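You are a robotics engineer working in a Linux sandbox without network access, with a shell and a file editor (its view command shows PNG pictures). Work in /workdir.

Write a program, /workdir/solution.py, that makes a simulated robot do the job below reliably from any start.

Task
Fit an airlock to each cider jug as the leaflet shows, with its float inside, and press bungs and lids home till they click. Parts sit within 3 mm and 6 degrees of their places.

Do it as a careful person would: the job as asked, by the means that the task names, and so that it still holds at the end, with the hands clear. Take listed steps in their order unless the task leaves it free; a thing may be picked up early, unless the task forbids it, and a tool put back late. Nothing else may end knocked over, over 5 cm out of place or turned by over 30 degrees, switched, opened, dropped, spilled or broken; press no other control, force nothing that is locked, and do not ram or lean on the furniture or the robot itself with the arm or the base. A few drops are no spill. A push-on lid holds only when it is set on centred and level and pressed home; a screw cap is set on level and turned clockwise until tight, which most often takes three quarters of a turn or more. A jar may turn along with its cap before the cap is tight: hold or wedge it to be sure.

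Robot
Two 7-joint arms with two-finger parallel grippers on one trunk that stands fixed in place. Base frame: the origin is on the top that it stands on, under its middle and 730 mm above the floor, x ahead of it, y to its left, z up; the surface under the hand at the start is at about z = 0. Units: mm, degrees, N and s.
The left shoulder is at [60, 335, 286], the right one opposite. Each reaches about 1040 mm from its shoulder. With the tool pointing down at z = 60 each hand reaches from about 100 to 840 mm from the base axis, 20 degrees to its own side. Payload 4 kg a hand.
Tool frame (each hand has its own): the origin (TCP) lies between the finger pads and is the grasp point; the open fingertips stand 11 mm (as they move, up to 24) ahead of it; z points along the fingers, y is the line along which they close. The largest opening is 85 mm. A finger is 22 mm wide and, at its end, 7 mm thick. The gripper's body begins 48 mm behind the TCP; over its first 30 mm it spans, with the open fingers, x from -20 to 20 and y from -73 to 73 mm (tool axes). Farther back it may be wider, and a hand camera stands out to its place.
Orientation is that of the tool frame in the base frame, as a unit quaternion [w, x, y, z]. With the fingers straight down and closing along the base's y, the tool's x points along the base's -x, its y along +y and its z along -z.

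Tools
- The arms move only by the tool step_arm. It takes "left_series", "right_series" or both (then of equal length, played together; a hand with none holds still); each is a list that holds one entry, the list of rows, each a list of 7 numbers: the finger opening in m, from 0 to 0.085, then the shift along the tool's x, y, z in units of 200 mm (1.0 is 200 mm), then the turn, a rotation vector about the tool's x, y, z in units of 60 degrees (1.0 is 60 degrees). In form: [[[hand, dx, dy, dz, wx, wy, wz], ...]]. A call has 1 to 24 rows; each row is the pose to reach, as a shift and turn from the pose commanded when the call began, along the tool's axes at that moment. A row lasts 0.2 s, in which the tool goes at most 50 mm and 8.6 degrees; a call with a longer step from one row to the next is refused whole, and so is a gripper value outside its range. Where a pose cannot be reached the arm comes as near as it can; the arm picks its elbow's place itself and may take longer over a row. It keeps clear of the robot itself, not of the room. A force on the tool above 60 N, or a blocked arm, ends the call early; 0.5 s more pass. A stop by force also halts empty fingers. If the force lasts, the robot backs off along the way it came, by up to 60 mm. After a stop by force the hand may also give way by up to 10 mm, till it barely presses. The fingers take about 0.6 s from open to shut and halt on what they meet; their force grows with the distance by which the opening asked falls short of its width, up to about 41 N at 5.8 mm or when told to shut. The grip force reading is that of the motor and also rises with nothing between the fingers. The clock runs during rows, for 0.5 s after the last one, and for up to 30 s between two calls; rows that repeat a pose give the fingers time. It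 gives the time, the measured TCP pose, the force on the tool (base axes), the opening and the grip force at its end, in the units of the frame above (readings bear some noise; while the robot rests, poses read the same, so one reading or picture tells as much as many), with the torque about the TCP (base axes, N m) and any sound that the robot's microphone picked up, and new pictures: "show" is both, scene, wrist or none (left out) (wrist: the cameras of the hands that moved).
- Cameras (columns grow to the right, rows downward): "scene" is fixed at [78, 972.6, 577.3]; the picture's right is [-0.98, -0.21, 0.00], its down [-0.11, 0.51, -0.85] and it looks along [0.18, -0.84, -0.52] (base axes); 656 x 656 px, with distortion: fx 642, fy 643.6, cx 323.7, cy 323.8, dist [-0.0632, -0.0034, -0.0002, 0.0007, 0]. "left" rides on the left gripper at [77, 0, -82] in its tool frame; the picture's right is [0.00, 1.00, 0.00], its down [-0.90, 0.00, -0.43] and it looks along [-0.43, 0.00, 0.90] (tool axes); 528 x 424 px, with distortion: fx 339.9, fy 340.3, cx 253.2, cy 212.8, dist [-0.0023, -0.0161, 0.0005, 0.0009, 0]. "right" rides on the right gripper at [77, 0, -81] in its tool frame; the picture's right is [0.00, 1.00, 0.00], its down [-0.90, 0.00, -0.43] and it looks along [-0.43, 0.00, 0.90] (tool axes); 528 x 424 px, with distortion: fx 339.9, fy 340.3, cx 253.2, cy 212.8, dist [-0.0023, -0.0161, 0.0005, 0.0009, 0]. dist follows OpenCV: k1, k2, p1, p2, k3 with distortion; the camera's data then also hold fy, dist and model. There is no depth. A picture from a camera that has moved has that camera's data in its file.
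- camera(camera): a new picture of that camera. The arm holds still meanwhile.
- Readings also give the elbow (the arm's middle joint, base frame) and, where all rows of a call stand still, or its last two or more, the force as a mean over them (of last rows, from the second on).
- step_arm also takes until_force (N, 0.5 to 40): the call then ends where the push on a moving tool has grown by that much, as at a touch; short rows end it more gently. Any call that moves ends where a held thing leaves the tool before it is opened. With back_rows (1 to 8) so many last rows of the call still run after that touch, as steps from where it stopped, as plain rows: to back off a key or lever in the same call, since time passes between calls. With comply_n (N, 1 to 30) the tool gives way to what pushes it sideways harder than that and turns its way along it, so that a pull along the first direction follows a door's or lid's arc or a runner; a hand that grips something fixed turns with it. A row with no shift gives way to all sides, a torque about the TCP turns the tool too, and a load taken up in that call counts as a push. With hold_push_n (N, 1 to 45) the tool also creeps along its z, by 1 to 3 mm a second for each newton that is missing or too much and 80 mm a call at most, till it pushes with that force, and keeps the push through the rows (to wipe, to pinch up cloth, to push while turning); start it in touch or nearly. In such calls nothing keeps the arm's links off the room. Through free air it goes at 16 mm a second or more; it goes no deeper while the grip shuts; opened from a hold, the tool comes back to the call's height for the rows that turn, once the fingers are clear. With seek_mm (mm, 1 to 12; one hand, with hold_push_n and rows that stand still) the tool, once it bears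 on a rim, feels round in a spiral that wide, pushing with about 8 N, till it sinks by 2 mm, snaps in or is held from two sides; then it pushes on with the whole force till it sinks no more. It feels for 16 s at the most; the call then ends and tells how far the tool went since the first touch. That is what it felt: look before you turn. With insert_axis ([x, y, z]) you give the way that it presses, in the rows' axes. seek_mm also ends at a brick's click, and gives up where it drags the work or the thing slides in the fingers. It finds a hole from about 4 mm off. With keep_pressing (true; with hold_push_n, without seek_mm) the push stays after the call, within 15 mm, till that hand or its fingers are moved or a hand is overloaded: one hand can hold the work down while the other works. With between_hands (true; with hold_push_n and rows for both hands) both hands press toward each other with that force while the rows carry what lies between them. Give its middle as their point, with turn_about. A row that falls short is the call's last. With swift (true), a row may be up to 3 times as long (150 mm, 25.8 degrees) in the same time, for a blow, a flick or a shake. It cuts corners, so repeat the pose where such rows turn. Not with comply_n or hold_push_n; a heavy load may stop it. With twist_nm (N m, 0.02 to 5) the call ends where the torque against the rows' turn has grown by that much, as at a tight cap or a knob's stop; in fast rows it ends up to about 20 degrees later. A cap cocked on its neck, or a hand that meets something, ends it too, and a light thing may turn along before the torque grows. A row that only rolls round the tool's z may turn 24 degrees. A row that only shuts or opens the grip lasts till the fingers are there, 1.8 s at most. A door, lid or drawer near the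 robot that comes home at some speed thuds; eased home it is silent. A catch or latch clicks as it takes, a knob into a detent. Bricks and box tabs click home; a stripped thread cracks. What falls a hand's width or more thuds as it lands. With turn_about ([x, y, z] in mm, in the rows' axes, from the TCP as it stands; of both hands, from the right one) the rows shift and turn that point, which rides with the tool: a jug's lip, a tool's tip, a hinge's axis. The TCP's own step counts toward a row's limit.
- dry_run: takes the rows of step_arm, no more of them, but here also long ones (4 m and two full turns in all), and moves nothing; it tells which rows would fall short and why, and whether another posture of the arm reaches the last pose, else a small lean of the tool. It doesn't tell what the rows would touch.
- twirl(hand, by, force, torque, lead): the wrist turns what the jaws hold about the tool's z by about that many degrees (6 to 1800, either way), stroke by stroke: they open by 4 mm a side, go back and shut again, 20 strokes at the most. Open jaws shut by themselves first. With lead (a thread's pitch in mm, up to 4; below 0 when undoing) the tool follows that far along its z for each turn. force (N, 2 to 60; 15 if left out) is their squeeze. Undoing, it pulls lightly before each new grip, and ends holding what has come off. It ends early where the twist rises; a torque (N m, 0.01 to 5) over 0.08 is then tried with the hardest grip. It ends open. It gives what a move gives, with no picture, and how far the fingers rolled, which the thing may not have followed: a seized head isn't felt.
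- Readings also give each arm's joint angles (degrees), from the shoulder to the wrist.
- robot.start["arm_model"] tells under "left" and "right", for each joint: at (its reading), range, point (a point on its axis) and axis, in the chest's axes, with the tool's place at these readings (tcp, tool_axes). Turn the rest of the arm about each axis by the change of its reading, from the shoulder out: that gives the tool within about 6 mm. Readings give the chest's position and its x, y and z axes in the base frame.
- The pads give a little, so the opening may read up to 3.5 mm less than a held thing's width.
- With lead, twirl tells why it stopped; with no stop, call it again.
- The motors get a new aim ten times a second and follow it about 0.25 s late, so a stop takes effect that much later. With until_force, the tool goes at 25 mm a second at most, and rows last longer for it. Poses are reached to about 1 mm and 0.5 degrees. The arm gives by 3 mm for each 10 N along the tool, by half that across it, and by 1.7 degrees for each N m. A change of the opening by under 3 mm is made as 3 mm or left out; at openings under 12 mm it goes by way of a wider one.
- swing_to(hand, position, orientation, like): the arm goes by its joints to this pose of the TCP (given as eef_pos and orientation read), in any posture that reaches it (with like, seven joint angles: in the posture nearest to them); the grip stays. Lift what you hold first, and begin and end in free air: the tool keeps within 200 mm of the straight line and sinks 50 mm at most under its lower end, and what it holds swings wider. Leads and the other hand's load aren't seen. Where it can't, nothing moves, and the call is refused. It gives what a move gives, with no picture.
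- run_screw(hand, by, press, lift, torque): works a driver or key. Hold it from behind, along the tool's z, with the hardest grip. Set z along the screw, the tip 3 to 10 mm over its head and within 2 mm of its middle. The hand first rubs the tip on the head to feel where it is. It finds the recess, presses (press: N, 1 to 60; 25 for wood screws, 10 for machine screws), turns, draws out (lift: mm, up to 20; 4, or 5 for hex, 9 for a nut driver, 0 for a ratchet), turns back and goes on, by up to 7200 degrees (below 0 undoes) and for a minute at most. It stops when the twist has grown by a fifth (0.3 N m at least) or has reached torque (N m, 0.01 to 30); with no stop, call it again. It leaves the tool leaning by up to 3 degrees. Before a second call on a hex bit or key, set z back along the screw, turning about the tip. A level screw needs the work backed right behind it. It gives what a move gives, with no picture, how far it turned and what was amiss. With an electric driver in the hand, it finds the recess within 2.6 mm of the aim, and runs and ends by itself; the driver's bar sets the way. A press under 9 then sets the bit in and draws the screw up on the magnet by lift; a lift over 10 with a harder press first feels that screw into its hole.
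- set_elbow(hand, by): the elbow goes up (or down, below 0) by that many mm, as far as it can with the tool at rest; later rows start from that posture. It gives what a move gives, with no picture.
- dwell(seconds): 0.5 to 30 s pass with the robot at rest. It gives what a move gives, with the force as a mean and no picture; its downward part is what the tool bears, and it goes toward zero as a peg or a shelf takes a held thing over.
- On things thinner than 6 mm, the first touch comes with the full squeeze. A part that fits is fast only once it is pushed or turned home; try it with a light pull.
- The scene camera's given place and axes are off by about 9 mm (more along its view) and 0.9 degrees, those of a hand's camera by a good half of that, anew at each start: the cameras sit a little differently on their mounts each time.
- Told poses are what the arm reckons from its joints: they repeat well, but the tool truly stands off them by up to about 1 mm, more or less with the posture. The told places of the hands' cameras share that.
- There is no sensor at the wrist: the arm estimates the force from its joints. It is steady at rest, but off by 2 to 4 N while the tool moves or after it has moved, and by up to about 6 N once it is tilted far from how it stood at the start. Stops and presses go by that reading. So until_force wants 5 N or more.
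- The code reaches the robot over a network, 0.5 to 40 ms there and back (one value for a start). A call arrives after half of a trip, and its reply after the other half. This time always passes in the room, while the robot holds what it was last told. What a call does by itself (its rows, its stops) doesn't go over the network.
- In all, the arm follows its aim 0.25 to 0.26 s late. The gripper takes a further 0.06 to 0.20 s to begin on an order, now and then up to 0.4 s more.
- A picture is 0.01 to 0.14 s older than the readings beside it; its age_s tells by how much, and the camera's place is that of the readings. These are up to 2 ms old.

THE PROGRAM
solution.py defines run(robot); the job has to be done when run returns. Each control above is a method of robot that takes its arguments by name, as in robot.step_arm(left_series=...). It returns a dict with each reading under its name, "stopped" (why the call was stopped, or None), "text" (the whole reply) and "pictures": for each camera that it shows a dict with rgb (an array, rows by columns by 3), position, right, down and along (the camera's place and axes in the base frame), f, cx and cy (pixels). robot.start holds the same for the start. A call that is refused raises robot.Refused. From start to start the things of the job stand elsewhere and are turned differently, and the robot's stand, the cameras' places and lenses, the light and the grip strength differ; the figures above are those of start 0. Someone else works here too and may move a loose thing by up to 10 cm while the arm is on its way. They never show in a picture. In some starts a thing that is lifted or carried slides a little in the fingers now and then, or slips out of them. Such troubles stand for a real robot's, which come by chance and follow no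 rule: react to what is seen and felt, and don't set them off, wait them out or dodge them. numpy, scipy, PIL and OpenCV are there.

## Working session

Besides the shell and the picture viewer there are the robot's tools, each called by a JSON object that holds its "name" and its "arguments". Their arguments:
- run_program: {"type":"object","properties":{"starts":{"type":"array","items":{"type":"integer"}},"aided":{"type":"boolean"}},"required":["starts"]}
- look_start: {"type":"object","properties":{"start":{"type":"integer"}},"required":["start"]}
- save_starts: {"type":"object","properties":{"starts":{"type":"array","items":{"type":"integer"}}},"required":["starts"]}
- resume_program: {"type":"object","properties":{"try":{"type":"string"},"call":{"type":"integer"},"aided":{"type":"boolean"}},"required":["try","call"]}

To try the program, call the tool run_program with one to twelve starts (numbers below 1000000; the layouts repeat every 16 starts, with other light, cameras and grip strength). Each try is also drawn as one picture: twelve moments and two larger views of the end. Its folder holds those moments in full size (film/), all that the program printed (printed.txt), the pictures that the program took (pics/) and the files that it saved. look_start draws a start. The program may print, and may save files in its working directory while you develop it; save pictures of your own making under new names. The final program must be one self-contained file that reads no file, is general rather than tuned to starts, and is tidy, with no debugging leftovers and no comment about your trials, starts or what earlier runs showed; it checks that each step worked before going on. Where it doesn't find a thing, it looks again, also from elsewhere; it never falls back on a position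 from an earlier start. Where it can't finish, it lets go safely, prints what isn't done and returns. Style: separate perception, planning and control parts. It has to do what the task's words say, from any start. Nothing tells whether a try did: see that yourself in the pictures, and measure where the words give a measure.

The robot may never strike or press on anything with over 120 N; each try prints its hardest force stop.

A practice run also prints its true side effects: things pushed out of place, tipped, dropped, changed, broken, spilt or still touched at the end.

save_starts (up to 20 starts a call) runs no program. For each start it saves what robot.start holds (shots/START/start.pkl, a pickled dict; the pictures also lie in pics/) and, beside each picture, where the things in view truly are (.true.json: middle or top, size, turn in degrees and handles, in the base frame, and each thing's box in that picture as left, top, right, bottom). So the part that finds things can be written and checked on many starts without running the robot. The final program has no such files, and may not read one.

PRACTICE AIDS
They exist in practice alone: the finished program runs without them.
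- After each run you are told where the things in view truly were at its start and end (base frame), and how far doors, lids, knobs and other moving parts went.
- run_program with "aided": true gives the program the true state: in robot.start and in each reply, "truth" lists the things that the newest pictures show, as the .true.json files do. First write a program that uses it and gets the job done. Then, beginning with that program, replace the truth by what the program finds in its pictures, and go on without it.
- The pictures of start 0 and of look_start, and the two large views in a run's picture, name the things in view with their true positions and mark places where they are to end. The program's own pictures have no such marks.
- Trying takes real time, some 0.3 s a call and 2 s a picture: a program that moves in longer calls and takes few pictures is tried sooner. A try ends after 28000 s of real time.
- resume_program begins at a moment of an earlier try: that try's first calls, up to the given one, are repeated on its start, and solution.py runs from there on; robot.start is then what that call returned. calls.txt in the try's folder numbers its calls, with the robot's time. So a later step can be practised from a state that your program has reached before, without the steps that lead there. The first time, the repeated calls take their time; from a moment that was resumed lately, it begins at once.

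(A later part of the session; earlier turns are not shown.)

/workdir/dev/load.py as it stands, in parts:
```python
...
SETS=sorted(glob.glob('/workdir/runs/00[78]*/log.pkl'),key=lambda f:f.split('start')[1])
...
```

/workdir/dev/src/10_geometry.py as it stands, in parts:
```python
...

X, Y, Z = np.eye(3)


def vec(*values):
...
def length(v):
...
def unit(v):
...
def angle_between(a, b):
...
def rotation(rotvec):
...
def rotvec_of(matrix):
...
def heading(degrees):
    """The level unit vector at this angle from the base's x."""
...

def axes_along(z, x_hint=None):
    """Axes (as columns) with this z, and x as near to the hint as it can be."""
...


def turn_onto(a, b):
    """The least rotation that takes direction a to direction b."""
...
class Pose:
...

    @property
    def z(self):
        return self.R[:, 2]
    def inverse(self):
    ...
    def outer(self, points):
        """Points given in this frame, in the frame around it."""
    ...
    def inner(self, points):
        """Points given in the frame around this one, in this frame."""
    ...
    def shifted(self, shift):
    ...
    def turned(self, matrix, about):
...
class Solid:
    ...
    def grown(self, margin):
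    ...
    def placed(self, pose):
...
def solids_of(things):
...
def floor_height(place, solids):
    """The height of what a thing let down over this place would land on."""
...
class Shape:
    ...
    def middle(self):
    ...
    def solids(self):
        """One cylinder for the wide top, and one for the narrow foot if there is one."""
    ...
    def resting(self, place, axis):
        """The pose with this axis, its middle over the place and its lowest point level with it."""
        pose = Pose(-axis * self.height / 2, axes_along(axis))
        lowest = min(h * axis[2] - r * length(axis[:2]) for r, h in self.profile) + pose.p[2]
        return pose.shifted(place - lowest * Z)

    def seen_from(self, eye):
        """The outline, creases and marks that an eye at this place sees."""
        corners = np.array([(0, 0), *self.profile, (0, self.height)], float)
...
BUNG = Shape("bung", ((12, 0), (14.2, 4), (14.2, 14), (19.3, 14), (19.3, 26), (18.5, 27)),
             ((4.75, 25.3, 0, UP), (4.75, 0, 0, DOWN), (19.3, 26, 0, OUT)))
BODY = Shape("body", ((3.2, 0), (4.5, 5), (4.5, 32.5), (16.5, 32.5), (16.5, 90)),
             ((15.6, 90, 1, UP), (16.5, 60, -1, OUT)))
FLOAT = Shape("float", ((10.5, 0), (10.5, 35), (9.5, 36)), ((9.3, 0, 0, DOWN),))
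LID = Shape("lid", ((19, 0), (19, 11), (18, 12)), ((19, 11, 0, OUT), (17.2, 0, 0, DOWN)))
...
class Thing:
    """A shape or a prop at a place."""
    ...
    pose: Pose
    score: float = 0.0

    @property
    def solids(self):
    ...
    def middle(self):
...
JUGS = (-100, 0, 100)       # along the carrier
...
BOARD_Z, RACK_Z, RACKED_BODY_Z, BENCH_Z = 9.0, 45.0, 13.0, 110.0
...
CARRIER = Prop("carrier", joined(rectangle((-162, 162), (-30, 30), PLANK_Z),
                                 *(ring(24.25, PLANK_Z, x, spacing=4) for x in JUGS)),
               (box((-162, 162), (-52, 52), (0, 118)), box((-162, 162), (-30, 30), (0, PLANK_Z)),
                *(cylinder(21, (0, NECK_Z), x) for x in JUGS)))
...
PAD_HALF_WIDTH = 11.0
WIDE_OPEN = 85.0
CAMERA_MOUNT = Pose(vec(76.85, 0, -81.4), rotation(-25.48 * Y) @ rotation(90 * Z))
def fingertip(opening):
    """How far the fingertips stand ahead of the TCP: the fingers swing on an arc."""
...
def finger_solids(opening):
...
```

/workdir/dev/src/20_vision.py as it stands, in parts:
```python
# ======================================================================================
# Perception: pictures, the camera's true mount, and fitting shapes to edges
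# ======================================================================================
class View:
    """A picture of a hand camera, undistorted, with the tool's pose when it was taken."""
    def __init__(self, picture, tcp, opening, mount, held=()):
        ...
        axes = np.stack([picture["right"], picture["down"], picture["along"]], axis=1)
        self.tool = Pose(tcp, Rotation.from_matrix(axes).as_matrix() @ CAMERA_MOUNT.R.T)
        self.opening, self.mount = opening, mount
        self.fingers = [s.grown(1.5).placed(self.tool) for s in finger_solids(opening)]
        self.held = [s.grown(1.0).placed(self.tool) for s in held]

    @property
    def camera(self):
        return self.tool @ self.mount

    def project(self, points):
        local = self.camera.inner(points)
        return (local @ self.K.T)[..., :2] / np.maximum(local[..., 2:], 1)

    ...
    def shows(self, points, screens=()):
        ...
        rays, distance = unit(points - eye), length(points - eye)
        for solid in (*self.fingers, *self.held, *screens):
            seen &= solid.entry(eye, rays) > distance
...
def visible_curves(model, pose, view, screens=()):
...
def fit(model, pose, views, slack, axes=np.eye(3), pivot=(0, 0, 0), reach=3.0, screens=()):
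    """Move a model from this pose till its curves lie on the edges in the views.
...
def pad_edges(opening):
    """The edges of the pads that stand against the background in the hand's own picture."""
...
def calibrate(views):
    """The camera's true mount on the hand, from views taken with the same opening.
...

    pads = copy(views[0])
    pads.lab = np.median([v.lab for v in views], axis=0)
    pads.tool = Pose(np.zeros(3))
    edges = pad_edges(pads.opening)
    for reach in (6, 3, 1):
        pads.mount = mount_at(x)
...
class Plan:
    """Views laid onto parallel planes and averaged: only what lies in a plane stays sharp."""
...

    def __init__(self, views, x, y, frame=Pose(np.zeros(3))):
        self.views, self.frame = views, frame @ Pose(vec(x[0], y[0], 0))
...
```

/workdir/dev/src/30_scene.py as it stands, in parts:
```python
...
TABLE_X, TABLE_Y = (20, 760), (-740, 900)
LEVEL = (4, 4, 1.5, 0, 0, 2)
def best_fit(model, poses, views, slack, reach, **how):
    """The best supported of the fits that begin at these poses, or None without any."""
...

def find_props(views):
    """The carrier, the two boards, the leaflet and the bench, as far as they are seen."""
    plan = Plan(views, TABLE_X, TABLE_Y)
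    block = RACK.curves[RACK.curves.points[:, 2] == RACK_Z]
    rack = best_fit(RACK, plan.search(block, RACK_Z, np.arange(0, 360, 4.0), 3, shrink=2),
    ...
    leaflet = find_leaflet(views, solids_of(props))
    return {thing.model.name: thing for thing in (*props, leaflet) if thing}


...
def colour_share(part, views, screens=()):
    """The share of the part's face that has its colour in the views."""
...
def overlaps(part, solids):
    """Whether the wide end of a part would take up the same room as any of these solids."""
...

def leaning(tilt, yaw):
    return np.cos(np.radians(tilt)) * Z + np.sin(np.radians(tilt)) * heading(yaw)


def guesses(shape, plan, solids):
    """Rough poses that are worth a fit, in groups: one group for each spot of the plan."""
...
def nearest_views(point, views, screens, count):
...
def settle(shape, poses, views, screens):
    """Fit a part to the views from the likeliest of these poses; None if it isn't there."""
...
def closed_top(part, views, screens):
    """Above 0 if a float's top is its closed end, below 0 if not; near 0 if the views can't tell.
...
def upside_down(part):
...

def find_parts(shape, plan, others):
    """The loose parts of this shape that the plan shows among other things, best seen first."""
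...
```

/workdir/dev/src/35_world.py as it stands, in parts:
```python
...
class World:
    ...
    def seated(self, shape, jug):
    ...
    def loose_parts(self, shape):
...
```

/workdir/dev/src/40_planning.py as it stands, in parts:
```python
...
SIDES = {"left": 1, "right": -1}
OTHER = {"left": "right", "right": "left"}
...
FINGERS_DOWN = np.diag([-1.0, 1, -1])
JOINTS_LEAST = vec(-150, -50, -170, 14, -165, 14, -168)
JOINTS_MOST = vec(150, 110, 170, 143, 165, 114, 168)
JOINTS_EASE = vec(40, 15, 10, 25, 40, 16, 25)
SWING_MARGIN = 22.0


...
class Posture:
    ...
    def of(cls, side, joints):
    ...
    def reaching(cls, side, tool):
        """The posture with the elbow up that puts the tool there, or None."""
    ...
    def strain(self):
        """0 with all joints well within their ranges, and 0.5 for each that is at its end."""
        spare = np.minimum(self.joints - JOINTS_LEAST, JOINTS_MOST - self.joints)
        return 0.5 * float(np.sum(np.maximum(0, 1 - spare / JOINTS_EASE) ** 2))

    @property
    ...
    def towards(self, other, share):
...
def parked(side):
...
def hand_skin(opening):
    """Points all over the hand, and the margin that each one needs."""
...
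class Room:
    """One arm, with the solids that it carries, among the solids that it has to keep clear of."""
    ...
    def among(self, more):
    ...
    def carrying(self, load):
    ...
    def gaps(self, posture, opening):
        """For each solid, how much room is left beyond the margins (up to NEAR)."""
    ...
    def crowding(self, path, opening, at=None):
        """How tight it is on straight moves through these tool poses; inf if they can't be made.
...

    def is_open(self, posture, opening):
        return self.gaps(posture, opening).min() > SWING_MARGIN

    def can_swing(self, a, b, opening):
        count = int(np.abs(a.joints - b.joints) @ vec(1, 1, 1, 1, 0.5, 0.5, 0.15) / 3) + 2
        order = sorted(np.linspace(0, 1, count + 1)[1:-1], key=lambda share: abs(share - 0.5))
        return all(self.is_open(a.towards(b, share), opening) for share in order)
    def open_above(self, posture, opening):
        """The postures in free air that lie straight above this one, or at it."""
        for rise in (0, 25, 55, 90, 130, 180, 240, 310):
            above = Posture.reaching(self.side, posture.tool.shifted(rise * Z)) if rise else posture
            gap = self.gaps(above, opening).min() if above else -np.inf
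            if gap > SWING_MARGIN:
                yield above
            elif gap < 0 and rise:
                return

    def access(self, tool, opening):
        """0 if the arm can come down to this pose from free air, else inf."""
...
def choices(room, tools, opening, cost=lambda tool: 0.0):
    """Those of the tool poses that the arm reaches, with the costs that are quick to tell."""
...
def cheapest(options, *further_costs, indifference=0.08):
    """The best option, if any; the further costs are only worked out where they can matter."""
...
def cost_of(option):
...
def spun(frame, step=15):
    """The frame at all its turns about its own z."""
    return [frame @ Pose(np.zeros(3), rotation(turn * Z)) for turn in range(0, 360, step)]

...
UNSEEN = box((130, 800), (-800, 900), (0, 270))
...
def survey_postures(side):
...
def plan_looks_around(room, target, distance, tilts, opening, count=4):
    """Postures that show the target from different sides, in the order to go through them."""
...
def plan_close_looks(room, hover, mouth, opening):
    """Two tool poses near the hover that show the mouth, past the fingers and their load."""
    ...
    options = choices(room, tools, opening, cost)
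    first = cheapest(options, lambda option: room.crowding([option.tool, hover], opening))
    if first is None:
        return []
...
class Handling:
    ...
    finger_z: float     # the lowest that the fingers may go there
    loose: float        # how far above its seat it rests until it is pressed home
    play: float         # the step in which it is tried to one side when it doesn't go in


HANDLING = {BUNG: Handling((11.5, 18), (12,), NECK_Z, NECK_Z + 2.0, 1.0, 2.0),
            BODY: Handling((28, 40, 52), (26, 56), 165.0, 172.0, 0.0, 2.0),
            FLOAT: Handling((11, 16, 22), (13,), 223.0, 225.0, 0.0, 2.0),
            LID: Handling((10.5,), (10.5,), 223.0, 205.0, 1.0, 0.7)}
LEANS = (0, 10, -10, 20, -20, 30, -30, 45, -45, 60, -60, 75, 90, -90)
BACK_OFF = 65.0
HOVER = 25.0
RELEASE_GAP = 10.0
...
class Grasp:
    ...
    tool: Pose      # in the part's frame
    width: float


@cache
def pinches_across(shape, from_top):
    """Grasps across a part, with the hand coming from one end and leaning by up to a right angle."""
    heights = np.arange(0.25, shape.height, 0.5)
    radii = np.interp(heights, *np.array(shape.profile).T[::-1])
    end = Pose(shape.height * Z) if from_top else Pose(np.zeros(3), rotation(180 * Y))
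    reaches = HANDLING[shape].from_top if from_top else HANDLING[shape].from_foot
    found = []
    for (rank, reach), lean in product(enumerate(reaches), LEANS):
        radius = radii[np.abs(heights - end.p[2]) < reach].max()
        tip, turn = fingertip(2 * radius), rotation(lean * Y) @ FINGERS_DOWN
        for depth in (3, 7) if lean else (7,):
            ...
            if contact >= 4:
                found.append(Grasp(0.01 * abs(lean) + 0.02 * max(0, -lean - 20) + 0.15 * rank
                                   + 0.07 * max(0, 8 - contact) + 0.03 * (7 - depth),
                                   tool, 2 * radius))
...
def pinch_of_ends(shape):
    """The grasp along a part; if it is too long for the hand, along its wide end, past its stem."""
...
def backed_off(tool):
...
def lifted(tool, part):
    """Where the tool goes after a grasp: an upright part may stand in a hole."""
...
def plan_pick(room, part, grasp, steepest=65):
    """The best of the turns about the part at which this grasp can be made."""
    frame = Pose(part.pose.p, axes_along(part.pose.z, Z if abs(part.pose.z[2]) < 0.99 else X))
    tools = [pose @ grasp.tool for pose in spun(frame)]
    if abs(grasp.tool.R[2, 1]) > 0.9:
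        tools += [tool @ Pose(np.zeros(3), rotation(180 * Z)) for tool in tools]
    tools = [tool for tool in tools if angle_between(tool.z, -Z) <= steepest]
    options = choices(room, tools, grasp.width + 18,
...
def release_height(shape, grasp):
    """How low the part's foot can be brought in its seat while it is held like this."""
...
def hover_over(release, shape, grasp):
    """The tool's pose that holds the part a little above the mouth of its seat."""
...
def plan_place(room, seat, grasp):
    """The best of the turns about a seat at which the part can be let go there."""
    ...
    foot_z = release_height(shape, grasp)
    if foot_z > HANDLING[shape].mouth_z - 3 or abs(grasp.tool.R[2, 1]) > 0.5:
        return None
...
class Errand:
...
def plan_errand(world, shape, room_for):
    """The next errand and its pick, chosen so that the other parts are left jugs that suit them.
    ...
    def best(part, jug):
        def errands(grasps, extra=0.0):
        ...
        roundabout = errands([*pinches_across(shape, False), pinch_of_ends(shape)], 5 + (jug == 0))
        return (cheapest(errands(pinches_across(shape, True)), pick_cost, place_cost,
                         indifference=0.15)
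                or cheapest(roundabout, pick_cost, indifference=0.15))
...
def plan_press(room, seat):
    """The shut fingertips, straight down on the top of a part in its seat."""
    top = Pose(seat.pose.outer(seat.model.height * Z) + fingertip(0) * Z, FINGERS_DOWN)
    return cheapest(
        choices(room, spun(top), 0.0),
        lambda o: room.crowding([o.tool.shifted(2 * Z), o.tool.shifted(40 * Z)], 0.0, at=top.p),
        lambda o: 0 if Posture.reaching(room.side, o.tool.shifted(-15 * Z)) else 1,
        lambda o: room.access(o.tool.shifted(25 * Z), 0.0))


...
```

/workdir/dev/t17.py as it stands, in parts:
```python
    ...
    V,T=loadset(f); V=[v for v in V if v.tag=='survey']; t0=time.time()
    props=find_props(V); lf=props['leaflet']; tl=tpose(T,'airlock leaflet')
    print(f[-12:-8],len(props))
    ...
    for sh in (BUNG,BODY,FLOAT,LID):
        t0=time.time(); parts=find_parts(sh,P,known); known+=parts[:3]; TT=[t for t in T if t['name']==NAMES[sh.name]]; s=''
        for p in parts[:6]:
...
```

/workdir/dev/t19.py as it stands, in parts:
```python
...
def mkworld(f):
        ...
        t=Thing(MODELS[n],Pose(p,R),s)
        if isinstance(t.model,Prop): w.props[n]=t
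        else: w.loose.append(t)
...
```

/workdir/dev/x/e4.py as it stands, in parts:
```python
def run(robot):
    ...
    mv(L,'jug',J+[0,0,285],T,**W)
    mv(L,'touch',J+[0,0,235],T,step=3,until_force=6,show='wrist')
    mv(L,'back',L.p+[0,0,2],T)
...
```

```bash
cd /workdir && cat > dev/t20.py <<'E'
__name__='x'
exec(open('/workdir/dev/t19.py').read())
w=mkworld(SETS[6]); now={s:parked(s) for s in SIDES}
def room_for(side,part): return Room(now[side],w.solids(part)+parked(OTHER[side]).solids(85))
for j in JUGS: w.fitted.append((BUNG,j))
part=[p for p in w.loose_parts(BODY) if abs(p.pose.z[2])<.5][0]
g=pinch_of_ends(BODY); print(g.tool.p,g.tool.R,g.width)
room=room_for('left',part); around=room.among(part.solids)
frame = Pose(part.pose.p, axes_along(part.pose.z, Z))
for pose in spun(frame):
  for fl in (0,180):
    tool=pose@g.tool@Pose(np.zeros(3),rotation(fl*Z))
    if angle_between(tool.z,-Z)>65: continue
    for side in SIDES:
      P=Posture.reaching(side,tool)
      if P:
        gp=around.gaps(P,g.width+8); i=gp.argmin(); print(side,tool.z,tool.R[:,0],gp[i].round(1),around.centres[i],around.halves[i])
      else: print(side,tool.z,tool.R[:,0],'unreach')
for sh in ORDER: print(sh.name,[(int(round(angle_between(g.tool.z,-Z)*np.sign(g.tool.R[2,0]+1e-6))),round(float(g.cost),2)) for g in pinches_across(sh,True) if g.tool.R[2,0]>=-1e-6][:22])
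w=mkworld(SETS[1])
for j in JUGS: w.fitted+=[(BUNG,j),(BODY,j)]
w.loose=[p for p in w.loose if p.model in (FLOAT,LID)]
for part in w.loose_parts(FLOAT):
  for g in pinches_across(FLOAT,True)[:5]:
    pk=plan_pick(room_for('left',part),part,g); print(part.middle,g.cost,cost_of(pk),[round(cost_of(plan_place(room_for('left',None),w.seated(FLOAT,j),g)),2) for j in JUGS])
E
export OMP_NUM_THREADS=1 OPENBLAS_NUM_THREADS=1; timeout 550 python dev/t20.py | cut -c1-330
```

```text
[26.44  0.   61.25] [[ 0.  0. -1.]
 [ 1.  0. -0.]
 [ 0. -1. -0.]] 57.5
left [-0.  0. -1.] [-0.98 -0.19  0.  ] unreach
right [-0.  0. -1.] [-0.98 -0.19  0.  ] unreach
left [-0.  0. -1.] [0.98 0.19 0.  ] -17.2 [302.44 242.55  58.34] [162.  52.  59.]
right [-0.  0. -1.] [0.98 0.19 0.  ] unreach
left [ 0.25  0.05 -0.97] [-0.95 -0.18 -0.26] unreach
right [ 0.25  0.05 -0.97] [-0.95 -0.18 -0.26] -32.1 [302.44 242.55  58.34] [162.  52.  59.]
left [ 0.25  0.05 -0.97] [0.95 0.18 0.26] unreach
right [ 0.25  0.05 -0.97] [0.95 0.18 0.26] -32.1 [302.44 242.55  58.34] [162.  52.  59.]
left [ 0.49  0.1  -0.87] [-0.85 -0.16 -0.5 ] unreach
right [ 0.49  0.1  -0.87] [-0.85 -0.16 -0.5 ] -45.4 [302.44 242.55  58.34] [162.  52.  59.]
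left [ 0.49  0.1  -0.87] [0.85 0.16 0.5 ] unreach
right [ 0.49  0.1  -0.87] [0.85 0.16 0.5 ] -45.4 [302.44 242.55  58.34] [162.  52.  59.]
left [ 0.69  0.13 -0.71] [-0.69 -0.13 -0.71] unreach
right [ 0.69  0.13 -0.71] [-0.69 -0.13 -0.71] -57.7 [302.44 242.55  58.34] [162.  52.  59.]
left [ 0.69  0.13 -0.71] [0.69 0.13 0.71] unreach
right [ 0.69  0.13 -0.71] [0.69 0.13 0.71] -57.7 [302.44 242.55  58.34] [162.  52.  59.]
left [ 0.85  0.16 -0.5 ] [-0.49 -0.09 -0.87] unreach
right [ 0.85  0.16 -0.5 ] [-0.49 -0.09 -0.87] -57.2 [302.44 242.55  58.34] [162.  52.  59.]
left [ 0.85  0.16 -0.5 ] [0.49 0.09 0.87] unreach
right [ 0.85  0.16 -0.5 ] [0.49 0.09 0.87] -57.2 [302.44 242.55  58.34] [162.  52.  59.]
left [-0.85 -0.16 -0.5 ] [-0.49 -0.1   0.87] unreach
right [-0.85 -0.16 -0.5 ] [-0.49 -0.1   0.87] unreach
left [-0.85 -0.16 -0.5 ] [ 0.49  0.1  -0.87] -115.0 [624.71 260.86  90.  ] [210. 153.  85.]
right [-0.85 -0.16 -0.5 ] [ 0.49  0.1  -0.87] unreach
left [-0.69 -0.13 -0.71] [-0.69 -0.13  0.71] unreach
right [-0.69 -0.13 -0.71] [-0.69 -0.13  0.71] unreach
left [-0.69 -0.13 -0.71] [ 0.69  0.13 -0.71] -55.5 [624.71 260.86  90.  ] [210. 153.  85.]
right [-0.69 -0.13 -0.71] [ 0.69  0.13 -0.71] unreach
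left [-0.49 -0.09 -0.87] [-0.85 -0.16  0.5 ] unreach
right [-0.49 -0.09 -0.87] [-0.85 -0.16  0.5 ] unreach
left [-0.49 -0.09 -0.87] [ 0.85  0.16 -0.5 ] -19.1 [624.71 260.86  90.  ] [210. 153.  85.]
right [-0.49 -0.09 -0.87] [ 0.85  0.16 -0.5 ] unreach
left [-0.25 -0.05 -0.97] [-0.95 -0.18  0.26] unreach
right [-0.25 -0.05 -0.97] [-0.95 -0.18  0.26] unreach
left [-0.25 -0.05 -0.97] [ 0.95  0.18 -0.26] -0.1 [302.44 242.55  58.34] [162.  52.  59.]
right [-0.25 -0.05 -0.97] [ 0.95  0.18 -0.26] unreach
bung [(0, 0.0), (10, 0.1), (0, 0.15), (10, 0.25), (10, 0.26), (20, 0.31), (20, 0.35), (10, 0.37), (30, 0.44), (30, 0.45), (20, 0.46), (20, 0.47), (30, 0.57), (45, 0.59), (60, 0.6), (45, 0.6), (30, 0.67), (45, 0.72), (75, 0.75), (60, 0.75), (60, 0.87), (90, 0.9)]
body [(0, 0.0), (10, 0.1), (0, 0.15), (20, 0.2), (10, 0.22), (10, 0.25), (30, 0.3), (0, 0.3), (20, 0.32), (20, 0.35), (10, 0.37), (10, 0.4), (30, 0.42), (30, 0.45), (45, 0.45), (20, 0.47), (20, 0.5), (10, 0.52), (30, 0.57), (45, 0.57), (60, 0.6), (45, 0.6)]
float [(0, 0.0), (10, 0.14), (0, 0.15), (10, 0.25), (10, 0.29), (0, 0.3), (20, 0.34), (20, 0.35), (10, 0.37), (10, 0.4), (30, 0.45), (20, 0.47), (30, 0.47), (20, 0.49), (20, 0.5), (10, 0.52), (30, 0.57), (60, 0.6), (45, 0.6), (30, 0.6), (20, 0.62), (45, 0.62)]
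lid [(0, 0.0), (10, 0.17), (10, 0.33), (20, 0.38), (30, 0.51), (20, 0.53), (60, 0.6), (45, 0.66), (75, 0.79), (90, 0.9), (90, 1.02), (75, 1.11)]
[259.46 524.39  26.74] 0.0 0.7143325137699008 [0.12, 0.13, 0.15]
[259.46 524.39  26.74] 0.135 0.35015140085701524 [0.11, 0.16, 0.23]
[259.46 524.39  26.74] 0.135 0.16002714536619791 [0.11, 0.09, 0.08]
[259.46 524.39  26.74] 0.15 0.7902743169947868 [0.12, 0.13, 0.15]
[259.46 524.39  26.74] 0.25 0.3667287147744603 [0.11, 0.16, 0.23]
[259.37 469.56  26.51] 0.0 inf [0.12, 0.13, 0.15]
[259.37 469.56  26.51] 0.135 0.6110843309725473 [0.11, 0.16, 0.23]
[259.37 469.56  26.51] 0.135 0.33584267962564684 [0.11, 0.09, 0.08]
[259.37 469.56  26.51] 0.15 inf [0.12, 0.13, 0.15]
[259.37 469.56  26.51] 0.25 0.6592670723883126 [0.11, 0.16, 0.23]
[259.39 579.41  25.91] 0.0 0.3484369983038289 [0.12, 0.13, 0.15]
[259.39 579.41  25.91] 0.135 0.22685720521769248 [0.11, 0.16, 0.23]
[259.39 579.41  25.91] 0.135 0.08991955348511141 [0.11, 0.09, 0.08]
[259.39 579.41  25.91] 0.15 0.39315781398277283 [0.12, 0.13, 0.15]
[259.39 579.41  25.91] 0.25 0.23058651212130998 [0.11, 0.16, 0.23]
```

```bash
cd /workdir && python - <<'E'
p='dev/src/10_geometry.py'; s=open(p).read()
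s=s.replace('''X, Y, Z = np.eye(3)
''','''X, Y, Z = np.eye(3)
ZERO = np.zeros(3)
''')
s=s.replace('''        pose = Pose(-axis * self.height / 2, axes_along(axis))
        lowest = min(h * axis[2] - r * length(axis[:2]) for r, h in self.profile) + pose.p[2]
        return pose.shifted(place - lowest * Z)
''','''        pose = Pose(-axis * self.height / 2, axes_along(axis))
        return pose.shifted(place - self.lowest(pose) * Z)

    def lowest(self, pose):
        return pose.p[2] + min(h * pose.z[2] - r * length(pose.z[:2]) for r, h in self.profile)
''')
s=s.replace('''    score: float = 0.0

''','''    score: float = 0.0          # how well the pictures bear it out
    inspected: bool = False     # whether it was seen from close by and from several sides

''')
s=s.replace('''def axes_along(''','''def leaning(tilt, yaw):
    return np.cos(np.radians(tilt)) * Z + np.sin(np.radians(tilt)) * heading(yaw)


def axes_along(''')
open(p,'w').write(s)

p='dev/src/20_vision.py'; s=open(p).read()
a=s.index("        self.tool = Pose(tcp, Rotation"); b=s.index("    @property\n    def camera")
s=s[:a]+'''        self.tool = Pose(tcp, Rotation.from_matrix(axes).as_matrix() @ CAMERA_MOUNT.R.T)
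        self.opening, self.mount = opening, mount
        self.hand = [solid.grown(1.5).placed(self.tool) for solid in (*finger_solids(opening), *held)]

    def from_the_hand(self):
        """This view in the tool's own frame, where what the hand holds stands still."""
        view = copy(self)
        view.tool = Pose(ZERO)
        view.hand = [solid.grown(1.5) for solid in finger_solids(self.opening)]
        return view

'''+s[b:]
s=s.replace("for solid in (*self.fingers, *self.held, *screens):","for solid in (*self.hand, *screens):")
s=s.replace('''    pads = copy(views[0])
    pads.lab = np.median([v.lab for v in views], axis=0)
    pads.tool = Pose(np.zeros(3))
    edges = pad_edges(pads.opening)
''','''    pads = views[0].from_the_hand()
    pads.lab = np.median([v.lab for v in views], axis=0)
    edges = pad_edges(np.mean([v.opening for v in views]))
''')
s=s.replace("frame=Pose(np.zeros(3))","frame=Pose(ZERO)")
open(p,'w').write(s)

p='dev/src/30_scene.py'; s=open(p).read()
s=s.replace('''def leaning(tilt, yaw):
    return np.cos(np.radians(tilt)) * Z + np.sin(np.radians(tilt)) * heading(yaw)


''','')
s=s.replace('''def find_props(views):
    """The carrier, the two boards, the leaflet and the bench, as far as they are seen."""
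    plan = Plan(views, TABLE_X, TABLE_Y)
''','''def find_props(plan):
    """The carrier, the two boards, the leaflet and the bench, as far as they are seen."""
    views = plan.views
''')
s=s.replace('''    return {thing.model.name: thing for thing in (*props, leaflet) if thing}
''','''    return {thing.model.name: replace(thing, pose=thing.pose.shifted(-thing.pose.p[2] * Z))
            for thing in (*props, leaflet) if thing}
''')
a=s.index('def find_parts(')
s=s[:a]+'''def at_rest(part, solids):
    """The part without the small tilt and the small gap to its floor that a fit leaves."""
    pose = part.pose
    for axis in (Z, -Z, unit(pose.z * vec(1, 1, 0))):
        if angle_between(pose.z, axis) < 4.5:
            pose = pose.turned(turn_onto(pose.z, axis), part.middle)
    floor = floor_height(part.middle, solids)
    floors = vec(0, floor, RACKED_BODY_Z if abs(floor - RACK_Z) < 1 else floor)
    gap = min(part.model.lowest(pose) - floors, key=abs)
    return replace(part, pose=pose.shifted(-gap * Z) if abs(gap) < 4 else pose)


def find_parts(shape, plan, solids, known=()):
    """The loose parts of this shape that the plan shows among solids, best seen first."""
    groups = [[part.pose] for part in known] + guesses(shape, plan, solids)
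    fits = [settle(shape, poses, plan.views, solids) for poses in groups]
    parts = []
    for part in sorted(filter(None, fits), key=lambda part: -part.score):
        if not overlaps(part, solids + solids_of(parts)):
            if shape is FLOAT and closed_top(part, plan.views, solids) < 0:
                part = upside_down(part)
            parts.append(at_rest(part, solids))
    return parts
'''
open(p,'w').write(s)

p='dev/src/40_planning.py'; s=open(p).read()
s=s.replace('''JOINTS_EASE = vec(40, 15, 10, 25, 40, 16, 25)
SWING_MARGIN = 22.0
''','''EASE_LEAST = vec(40, 15, 10, 25, 40, 16, 20)
EASE_MOST = vec(40, 15, 10, 12, 40, 12, 20)
SWING_MARGIN = 22.0
SWING_HEIGHT = 120.0    # over any loose part, wherever it may have been put
''')
s=s.replace('''        spare = np.minimum(self.joints - JOINTS_LEAST, JOINTS_MOST - self.joints)
        return 0.5 * float(np.sum(np.maximum(0, 1 - spare / JOINTS_EASE) ** 2))
''','''        spare = np.minimum((self.joints - JOINTS_LEAST) / EASE_LEAST,
                           (JOINTS_MOST - self.joints) / EASE_MOST)
        return 0.5 * float(np.sum(np.maximum(0, 1 - spare) ** 2))
''')
s=s.replace('''    def is_open(self, posture, opening):
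        return self.gaps(posture, opening).min() > SWING_MARGIN
''','''    def is_open(self, posture, opening):
        """Whether the arm is in free air."""
        points = np.vstack([hand_skin(round(opening))[0], self.load_skin])
        return (posture.tool.outer(points)[:, 2].min() > SWING_HEIGHT
                and self.gaps(posture, opening).min() > SWING_MARGIN)
''')
s=s.replace('''            gap = self.gaps(above, opening).min() if above else -np.inf
            if gap > SWING_MARGIN:
                yield above
            elif gap < 0 and rise:
                return
''','''            if above and self.is_open(above, opening):
                yield above
            elif rise and (above is None or self.gaps(above, opening).min() < 0):
                return
''')
s=s.replace("for rise in (0, 25, 55, 90, 130, 180, 240, 310):","for rise in (0, 20, 40, 65, 95, 130, 180, 240, 310):")
s=s.replace('''    first = cheapest(options, lambda option: room.crowding([option.tool, hover], opening))
''','''    first = cheapest(options, lambda option: room.crowding([option.tool, hover], opening),
                     lambda option: room.access(option.tool, opening))
''')
s=s.replace("LEANS = (0, 10, -10, 20, -20, 30, -30, 45, -45, 60, -60, 75, 90, -90)","LEANS = (0, 10, -10, 20, -20, 30, -30, 45, -45, 60, -60, 75, -75, 90, -90)")
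s=s.replace('''                found.append(Grasp(0.01 * abs(lean) + 0.02 * max(0, -lean - 20) + 0.15 * rank
''','''                found.append(Grasp(0.1 * bool(lean) + 0.01 * abs(lean) + 0.15 * rank
''')
s=s.replace('''    tools = [pose @ grasp.tool for pose in spun(frame)]
    if abs(grasp.tool.R[2, 1]) > 0.9:
        tools += [tool @ Pose(np.zeros(3), rotation(180 * Z)) for tool in tools]
''','''    tools = [pose @ grasp.tool for pose in spun(frame, 15 if abs(frame.z[2]) > 0.5 else 7.5)]
    if grasp.is_lengthwise:
        tools += [tool @ Pose(ZERO, rotation(180 * Z)) for tool in tools]
''')
s=s.replace('''    width: float


@cache
def pinches_across''','''    width: float

    @property
    def is_lengthwise(self):
        return abs(self.tool.R[2, 1]) > 0.5

    @property
    def lean(self):
        """The angle to the part's top; below 0 where the camera would hang under the hand."""
        return float(np.degrees(np.arctan2(self.tool.R[2, 0], -self.tool.R[2, 2])))


@cache
def pinches_across''')
s=s.replace("or abs(grasp.tool.R[2, 1]) > 0.5:","or grasp.is_lengthwise or not -40 < grasp.lean < 100:")
s=s.replace("    return [frame @ Pose(np.zeros(3), rotation(turn * Z)) for turn in range(0, 360, step)]","    return [frame @ Pose(ZERO, rotation(turn * Z)) for turn in np.arange(0, 360, step)]")
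s=s.replace("Pose(np.zeros(3), rotation(180 * Y))","Pose(ZERO, rotation(180 * Y))")
s=s.replace('''        return (cheapest(errands(pinches_across(shape, True)), pick_cost, place_cost,
''','''        return (cheapest(errands(pinches_across(shape, True)), place_cost, pick_cost,
''')
s=s.replace('''    top = Pose(seat.pose.outer(seat.model.height * Z) + fingertip(0) * Z, FINGERS_DOWN)
    return cheapest(
        choices(room, spun(top), 0.0),
''','''    top = Pose(seat.pose.outer(seat.model.height * Z))
    tips = [Pose(ZERO, rotation(lean * Y) @ FINGERS_DOWN)
            @ Pose(-vec(-np.sign(lean) * PAD_HALF_WIDTH, 0, fingertip(0))) for lean in (0, 8, -8)]
    return cheapest(
        choices(room, [pose @ tip for pose, tip in product(spun(top), tips)], 0.0,
                lambda tool: angle_between(tool.z, -Z) / 8),
''')
s=s.replace("else 1,\n        lambda o: room.access(o.tool.shifted(25 * Z), 0.0))","else 2,\n        lambda o: room.access(o.tool.shifted(HOVER * Z), 0.0))")
s=s.replace('''    play: float         # the step in which it is tried to one side when it doesn't go in
''','''    play: float         # the step in which it is tried to one side when it doesn't go in
    squeeze: float      # how far under its width the fingers are sent
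''')
s=s.replace("1.0, 2.0),\n            BODY","1.0, 2.0, 6.5),\n            BODY").replace("172.0, 0.0, 2.0)","172.0, 0.0, 2.0, 4.0)").replace("225.0, 0.0, 2.0)","225.0, 0.0, 2.0, 4.0)").replace("205.0, 1.0, 0.7)","205.0, 1.0, 0.7, 4.0)")
s=s.replace("loose: float        # how far above its seat it rests until it is pressed home","loose: float        # how far above its seat it rests until it is pressed home; 0 if it isn't")
open(p,'w').write(s)
E
cat > dev/src/35_world.py <<'E'
# ======================================================================================
# Perception: close views, and what is known of the work
# ======================================================================================

ORDER = (BUNG, BODY, FLOAT, LID)
SEAT_Z = {BUNG: 138.0, BODY: 133.0, FLOAT: 173.0, LID: 214.0}
LEAST_CLOSE_SUPPORT = {BUNG: 0.35, BODY: 0.2, FLOAT: 0.25, LID: 0.35}


def refit(part, views, slack, screens, limit=5.0):
    """The part as close views show it; None if it isn't within the limit of where it should be."""
    seen = best_fit(part.model, [part.pose], views, slack, 6, pivot=part.model.middle,
                    screens=screens)
    there = (seen.score > LEAST_CLOSE_SUPPORT[part.model] and length(seen.middle - part.middle) < limit
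             and colour_share(seen, views, screens) > 0.5)
    return seen if there else None


def find_in_hand(held, views):
    """The held part in the tool's frame; between flat pads it can only slide and swing."""
    views = [view.from_the_hand() for view in views]
    pads = (fingertip(views[0].opening) - 8) * Z
    how = dict(slack=(3, 0.2, 3, 0.3, 4, 0.3), pivot=held.pose.inner(pads))
    poses = [held.pose.turned(rotation(swing * Y), pads).shifted(vec(x, 0, z))
             for x, z, swing in product((0, -4, 4), (0, -4, 4, 8), (0, -12, 12))]
    rough = sorted((best_fit(held.model, [pose], views[-1:], reach=6, **how) for pose in poses),
                   key=lambda thing: -thing.score)
    seen = best_fit(held.model, [held.pose, *(thing.pose for thing in rough[:3])], views, reach=4, **how)
    there = seen.score > LEAST_CLOSE_SUPPORT[held.model] and colour_share(seen, views) > 0.5
    return seen if there else None


def is_gone(prop, views, screens):
    """Whether the views show enough of a prop's place to tell that it isn't there."""
    shown = sum(len(visible_curves(prop.model, prop.pose, view, screens).look) for view in views)
    if shown < 0.5 * len(prop.model.curves.look):
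        return False
    seen = best_fit(prop.model, [prop.pose], views, (2, 2, 1.5, 0, 0, 0.5), 4, screens=screens)
    return seen.score < 0.25 or length((seen.pose.p - prop.pose.p)[:2]) > 5


class World:
    """The props, the loose parts, and which parts each jug has got."""

    def __init__(self):
        self.props = {}
        self.loose = []
        self.fitted = []    # (shape, jug)

    def seated(self, shape, jug):
        return Thing(shape, self.props["carrier"].pose @ Pose(vec(jug, 0, SEAT_Z[shape])))

    def fitted_parts(self):
        return [self.seated(shape, jug) for shape, jug in self.fitted]

    def loose_parts(self, shape):
        return [part for part in self.loose if part.model is shape]

    def open_jugs(self, shape):
        return [jug for jug in JUGS if (shape, jug) not in self.fitted]

    def solids(self, but=None):
        things = (*self.props.values(), *self.fitted_parts(), *self.loose)
        return solids_of(thing for thing in things if thing is not but)

    def update(self, views, x=TABLE_X, y=TABLE_Y):
        """Take in what the views show of this part of the table."""
        plan = Plan(views, x, y)
        self.update_props(plan)
        for shape in ORDER:
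            known = self.loose_parts(shape)
            self.loose = [part for part in self.loose if part not in known]
            wanted, solids = len(self.open_jugs(shape)), self.solids()
            if wanted:
                unseen = [part for part in known
                          if len(nearest_views(part.middle, views, solids, 2)) < 2]
                found = find_parts(shape, plan, solids + solids_of(unseen),
                                   [part for part in known if part not in unseen])
                self.loose += sorted(unseen + found, key=lambda part: -part.score)[:wanted]

    def update_props(self, plan):
        gone = [name for name, prop in self.props.items() if name in ("carrier", "rack", "board")
                and is_gone(prop, plan.views, self.solids(but=prop))]
        if gone or not self.is_known:
            for name, prop in find_props(plan).items():
                old = self.props.get(name)
                if old and name == "carrier" and old.pose.R[:, 0] @ prop.pose.R[:, 0] < 0:
                    prop.pose = prop.pose.turned(rotation(180 * Z), prop.pose.p)
                if old is None or name in gone:
                    self.props[name] = prop

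    @property
    def is_known(self):
        return "carrier" in self.props and "leaflet" in self.props

    def find_seat(self, shape, jug, views):
        """Where close views put the foot of this shape in a jug; None if the jug isn't there."""
        carrier = best_fit(CARRIER, [self.props["carrier"].pose], views, LEVEL, 6,
                           screens=solids_of(self.fitted_parts()))
        if carrier.score < 0.3:
            return None
        if shape is BUNG:
            return carrier.pose.outer(vec(jug, 0, SEAT_Z[BUNG]))
        base = BUNG if shape is BODY else BODY
        others = solids_of(self.seated(*fit) for fit in self.fitted if fit[1] != jug)
        seen = refit(Thing(base, carrier.pose @ Pose(vec(jug, 0, SEAT_Z[base]))), views,
                     (1.5, 1.5, 1, 1, 1, 0), others)
        return seen and seen.pose.outer(base.height * Z) + (
            SEAT_Z[shape] - SEAT_Z[base] - base.height) * Z

    def find_seated(self, shape, jug, views):
        """The part that the views show in this seat, or None."""
        others = solids_of(self.seated(*fit) for fit in self.fitted if fit[1] != jug)
        seen = refit(self.seated(shape, jug), views, (2, 2, 1.5, 1.5, 1.5, 0),
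                     others + self.props["carrier"].solids, limit=4.0)
        return seen if seen and angle_between(seen.pose.z, Z) < 6 else None
E
cat > dev/src/50_control.py <<'E'
# ======================================================================================
# Control: one arm
# ======================================================================================

MOST_ROWS = 24
ROW_TURN = 7.0
STIFFNESS = 3.3     # N for each mm that the tool is sent into something
HARDEST_PRESS = 52.0


class Setback(Exception):
    """A step that didn't work. Its place, if any, is where things may have changed."""

    def __init__(self, reason, place=None):
        super().__init__(reason)
        self.place = place


class Arm:
    def __init__(self, robot, side):
        self.robot, self.side = robot, side
        self.mount = CAMERA_MOUNT
        self.aim = WIDE_OPEN    # the opening asked for
        self.held = None        # a part, in the tool's frame
        self.clicks = 0
        self.read(robot.start)

    def read(self, reply):
        w, x, y, z = reply[f"{self.side}_orientation"]
        self.tool = Pose(vec(*reply[f"{self.side}_eef_pos"]),
                         Rotation.from_quat([x, y, z, w]).as_matrix())
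        joints = vec(*reply[f"{self.side}_joint angles"])
        self.posture = replace(Posture.of(self.side, joints), tool=self.tool)
        self.force = vec(*reply[f"{self.side}_ft_force"])
        self.opening = min(reply[f"{self.side}_gripper_width"], WIDE_OPEN + 0.5)
        self.grip_force = reply[f"{self.side}_finger_force"]
        self.clicks += any(sound in str(reply.get("heard")) for sound in ("snap", "click"))
        return reply

    @property
    def load(self):
        return self.held.solids if self.held else []

    @property
    def grasp(self):
        return Grasp(0.0, self.held.pose.inverse(), self.aim + HANDLING[self.held.model].squeeze)

    @property
    def solids(self):
        return self.posture.solids(self.opening) + [s.placed(self.tool) for s in self.load]

    def play(self, shift=ZERO, turn=ZERO, rows=1, **options):
        """One call: a shift and a turn, given in the base's axes, spread over so many rows."""
        whole = np.r_[shift @ self.tool.R / 200, turn @ self.tool.R / 60]
        series = [[float(v) for v in (self.aim / 1000, *whole * k / rows)] for k in range(1, rows + 1)]
        try:
            return self.read(self.robot.step_arm(**{f"{self.side}_series": [series]}, **options))
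        except self.robot.Refused as refusal:
            raise Setback(f"a move was refused: {refusal}") from refusal

    def move(self, goal, pace=25.0, touch=None):
        """Go straight to a pose, by so many mm a row. True if a touch of this force ended it."""
        options = {"until_force": touch} if touch else {}
        while True:
            shift, turn = goal.p - self.tool.p, rotvec_of(goal.R @ self.tool.R.T)
            rows = max(1, int(np.ceil(max(length(shift) / pace, length(turn) / ROW_TURN))))
            share = min(1.0, MOST_ROWS / rows)
            aim = self.tool.p + share * shift
            stopped = self.play(share * shift, share * turn, min(rows, MOST_ROWS), **options)["stopped"]
            if stopped and touch and "force" in stopped:
                return True
            if stopped or length(self.tool.p - aim) > 6:
                raise Setback(f"the {self.side} arm didn't get there: {stopped}", self.tool.p)
            if share == 1:
                return False

    def approach(self, goal, touch=9.0):
        """Go to a pose with care; the last bit takes out the error of the way there."""
        before = goal.shifted(7 * unit(self.tool.p - goal.p))
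        return self.move(before, 5, touch) or self.move(goal, 2, touch)

    def swing(self, goal):
        """Go by the joints, in legs short enough that the arm keeps to the planned way."""
        start = self.posture
        legs = int(np.max(np.abs(goal.joints - start.joints) / vec(*[50] * 6, 130))) + 1
        for leg in range(1, legs + 1):
            posture = start.towards(goal, leg / legs) if leg < legs else goal
            x, y, z, w = Rotation.from_matrix(posture.tool.R).as_quat().tolist()
            try:
                reply = self.read(self.robot.swing_to(
                    hand=self.side, position=posture.tool.p.tolist(), orientation=[w, x, y, z],
                    like=posture.joints.tolist()))
            except self.robot.Refused:
                self.move(posture.tool)
                continue
            if reply["stopped"]:
                raise Setback(f"the {self.side} arm was stopped: {reply['stopped']}", self.tool.p)

    def set_opening(self, opening):
        opening = float(np.clip(opening, 0, WIDE_OPEN))
        if abs(opening - self.aim) > 1:
            self.aim = opening
            self.play(rows=2)

    def take(self, shape, grasp):
        self.set_opening(grasp.width - HANDLING[shape].squeeze)
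        self.held = Thing(shape, grasp.tool.inverse())

    def let_go(self):
        self.set_opening(self.grasp.width + RELEASE_GAP)
        self.held = None

    def look(self):
        picture = self.play(show="wrist")["pictures"][self.side]
        return View(picture, self.tool.p, self.opening, self.mount, self.load)

    def press(self, top):
        """Push down from this pose, harder and harder, until a click. True if there was one."""
        clicks, rest = self.clicks, self.force[2]
        if not self.move(top.shifted(-4 * Z), 1.2, touch=6):
            raise Setback("there was nothing to press", top.p)
        for _ in range(12):
            missing = HARDEST_PRESS - (self.force[2] - rest)
            if self.clicks > clicks or missing < 3 or self.tool.p[2] < top.p[2] - 6:
                break
            if self.play(-min(2.2, missing / STIFFNESS) * Z, rows=3)["stopped"]:
                break
        self.play((HOVER + max(0.0, self.force[2] - rest) / STIFFNESS) * Z, rows=8)
        return self.clicks > clicks


# ======================================================================================
# Control: both arms at work
# ======================================================================================

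class Worker:
    """The skills that the job is made of. Each checks its result, or raises a Setback."""

    def __init__(self, robot):
        self.arms = {side: Arm(robot, side) for side in SIDES}
        self.world = World()
        self.unpressed = []     # (shape, jug)
        self.bound_for = None   # the jug that the part in hand is for

    @property
    def holder(self):
        return next((arm for arm in self.arms.values() if arm.held), None)

    def room(self, side, but=None):
        """An arm's room, once the other arm is out of the way (unless that holds something)."""
        other = self.arms[OTHER[side]]
        return self.room_among(self.arms[side], but, other.solids if other.held
                               else parked(other.side).solids(WIDE_OPEN))

    def room_among(self, arm, but, solids):
        unseen = [] if self.world.is_known else [UNSEEN]
        return Room(arm.posture, self.world.solids(but) + unseen + solids, arm.load)

    def go(self, arm, tool):
        other = self.arms[OTHER[arm.side]]
        if not other.held:
            self.park(other)
        self.travel(arm, tool)

    def park(self, arm):
        if length(arm.tool.p - parked(arm.side).tool.p) > 10:
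            self.travel(arm, parked(arm.side).tool)

    def travel(self, arm, tool):
        """Straight there if that is near and clear; else up, over and down."""
        goal = Posture.reaching(arm.side, tool)
        for _ in range(3 if goal else 0):
            room = self.room_among(arm, None, self.arms[OTHER[arm.side]].solids)
            if (length(tool.p - arm.tool.p) < 130 and np.abs(goal.joints - arm.posture.joints).max() < 30
                    and room.crowding([arm.tool, tool], arm.opening) < 0.4):
                arm.move(tool)
                return
            route = room.route(goal, arm.opening)
            if route:
                if route[0] is not arm.posture:
                    arm.move(route[0].tool)
                for posture in route[1:]:
                    arm.swing(posture)
                if route[-1] is not goal:
                    arm.move(tool)
                return
            arm.move(arm.tool.shifted(40 * (Z - arm.tool.z) / 2), touch=12)
        raise Setback(f"the {arm.side} arm has no way to {tool.p.round()}")

    def views_from(self, arm, postures):
        views = []
        for posture in postures:
            self.go(arm, posture.tool)
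            views.append(arm.look())
        return views

    def survey(self):
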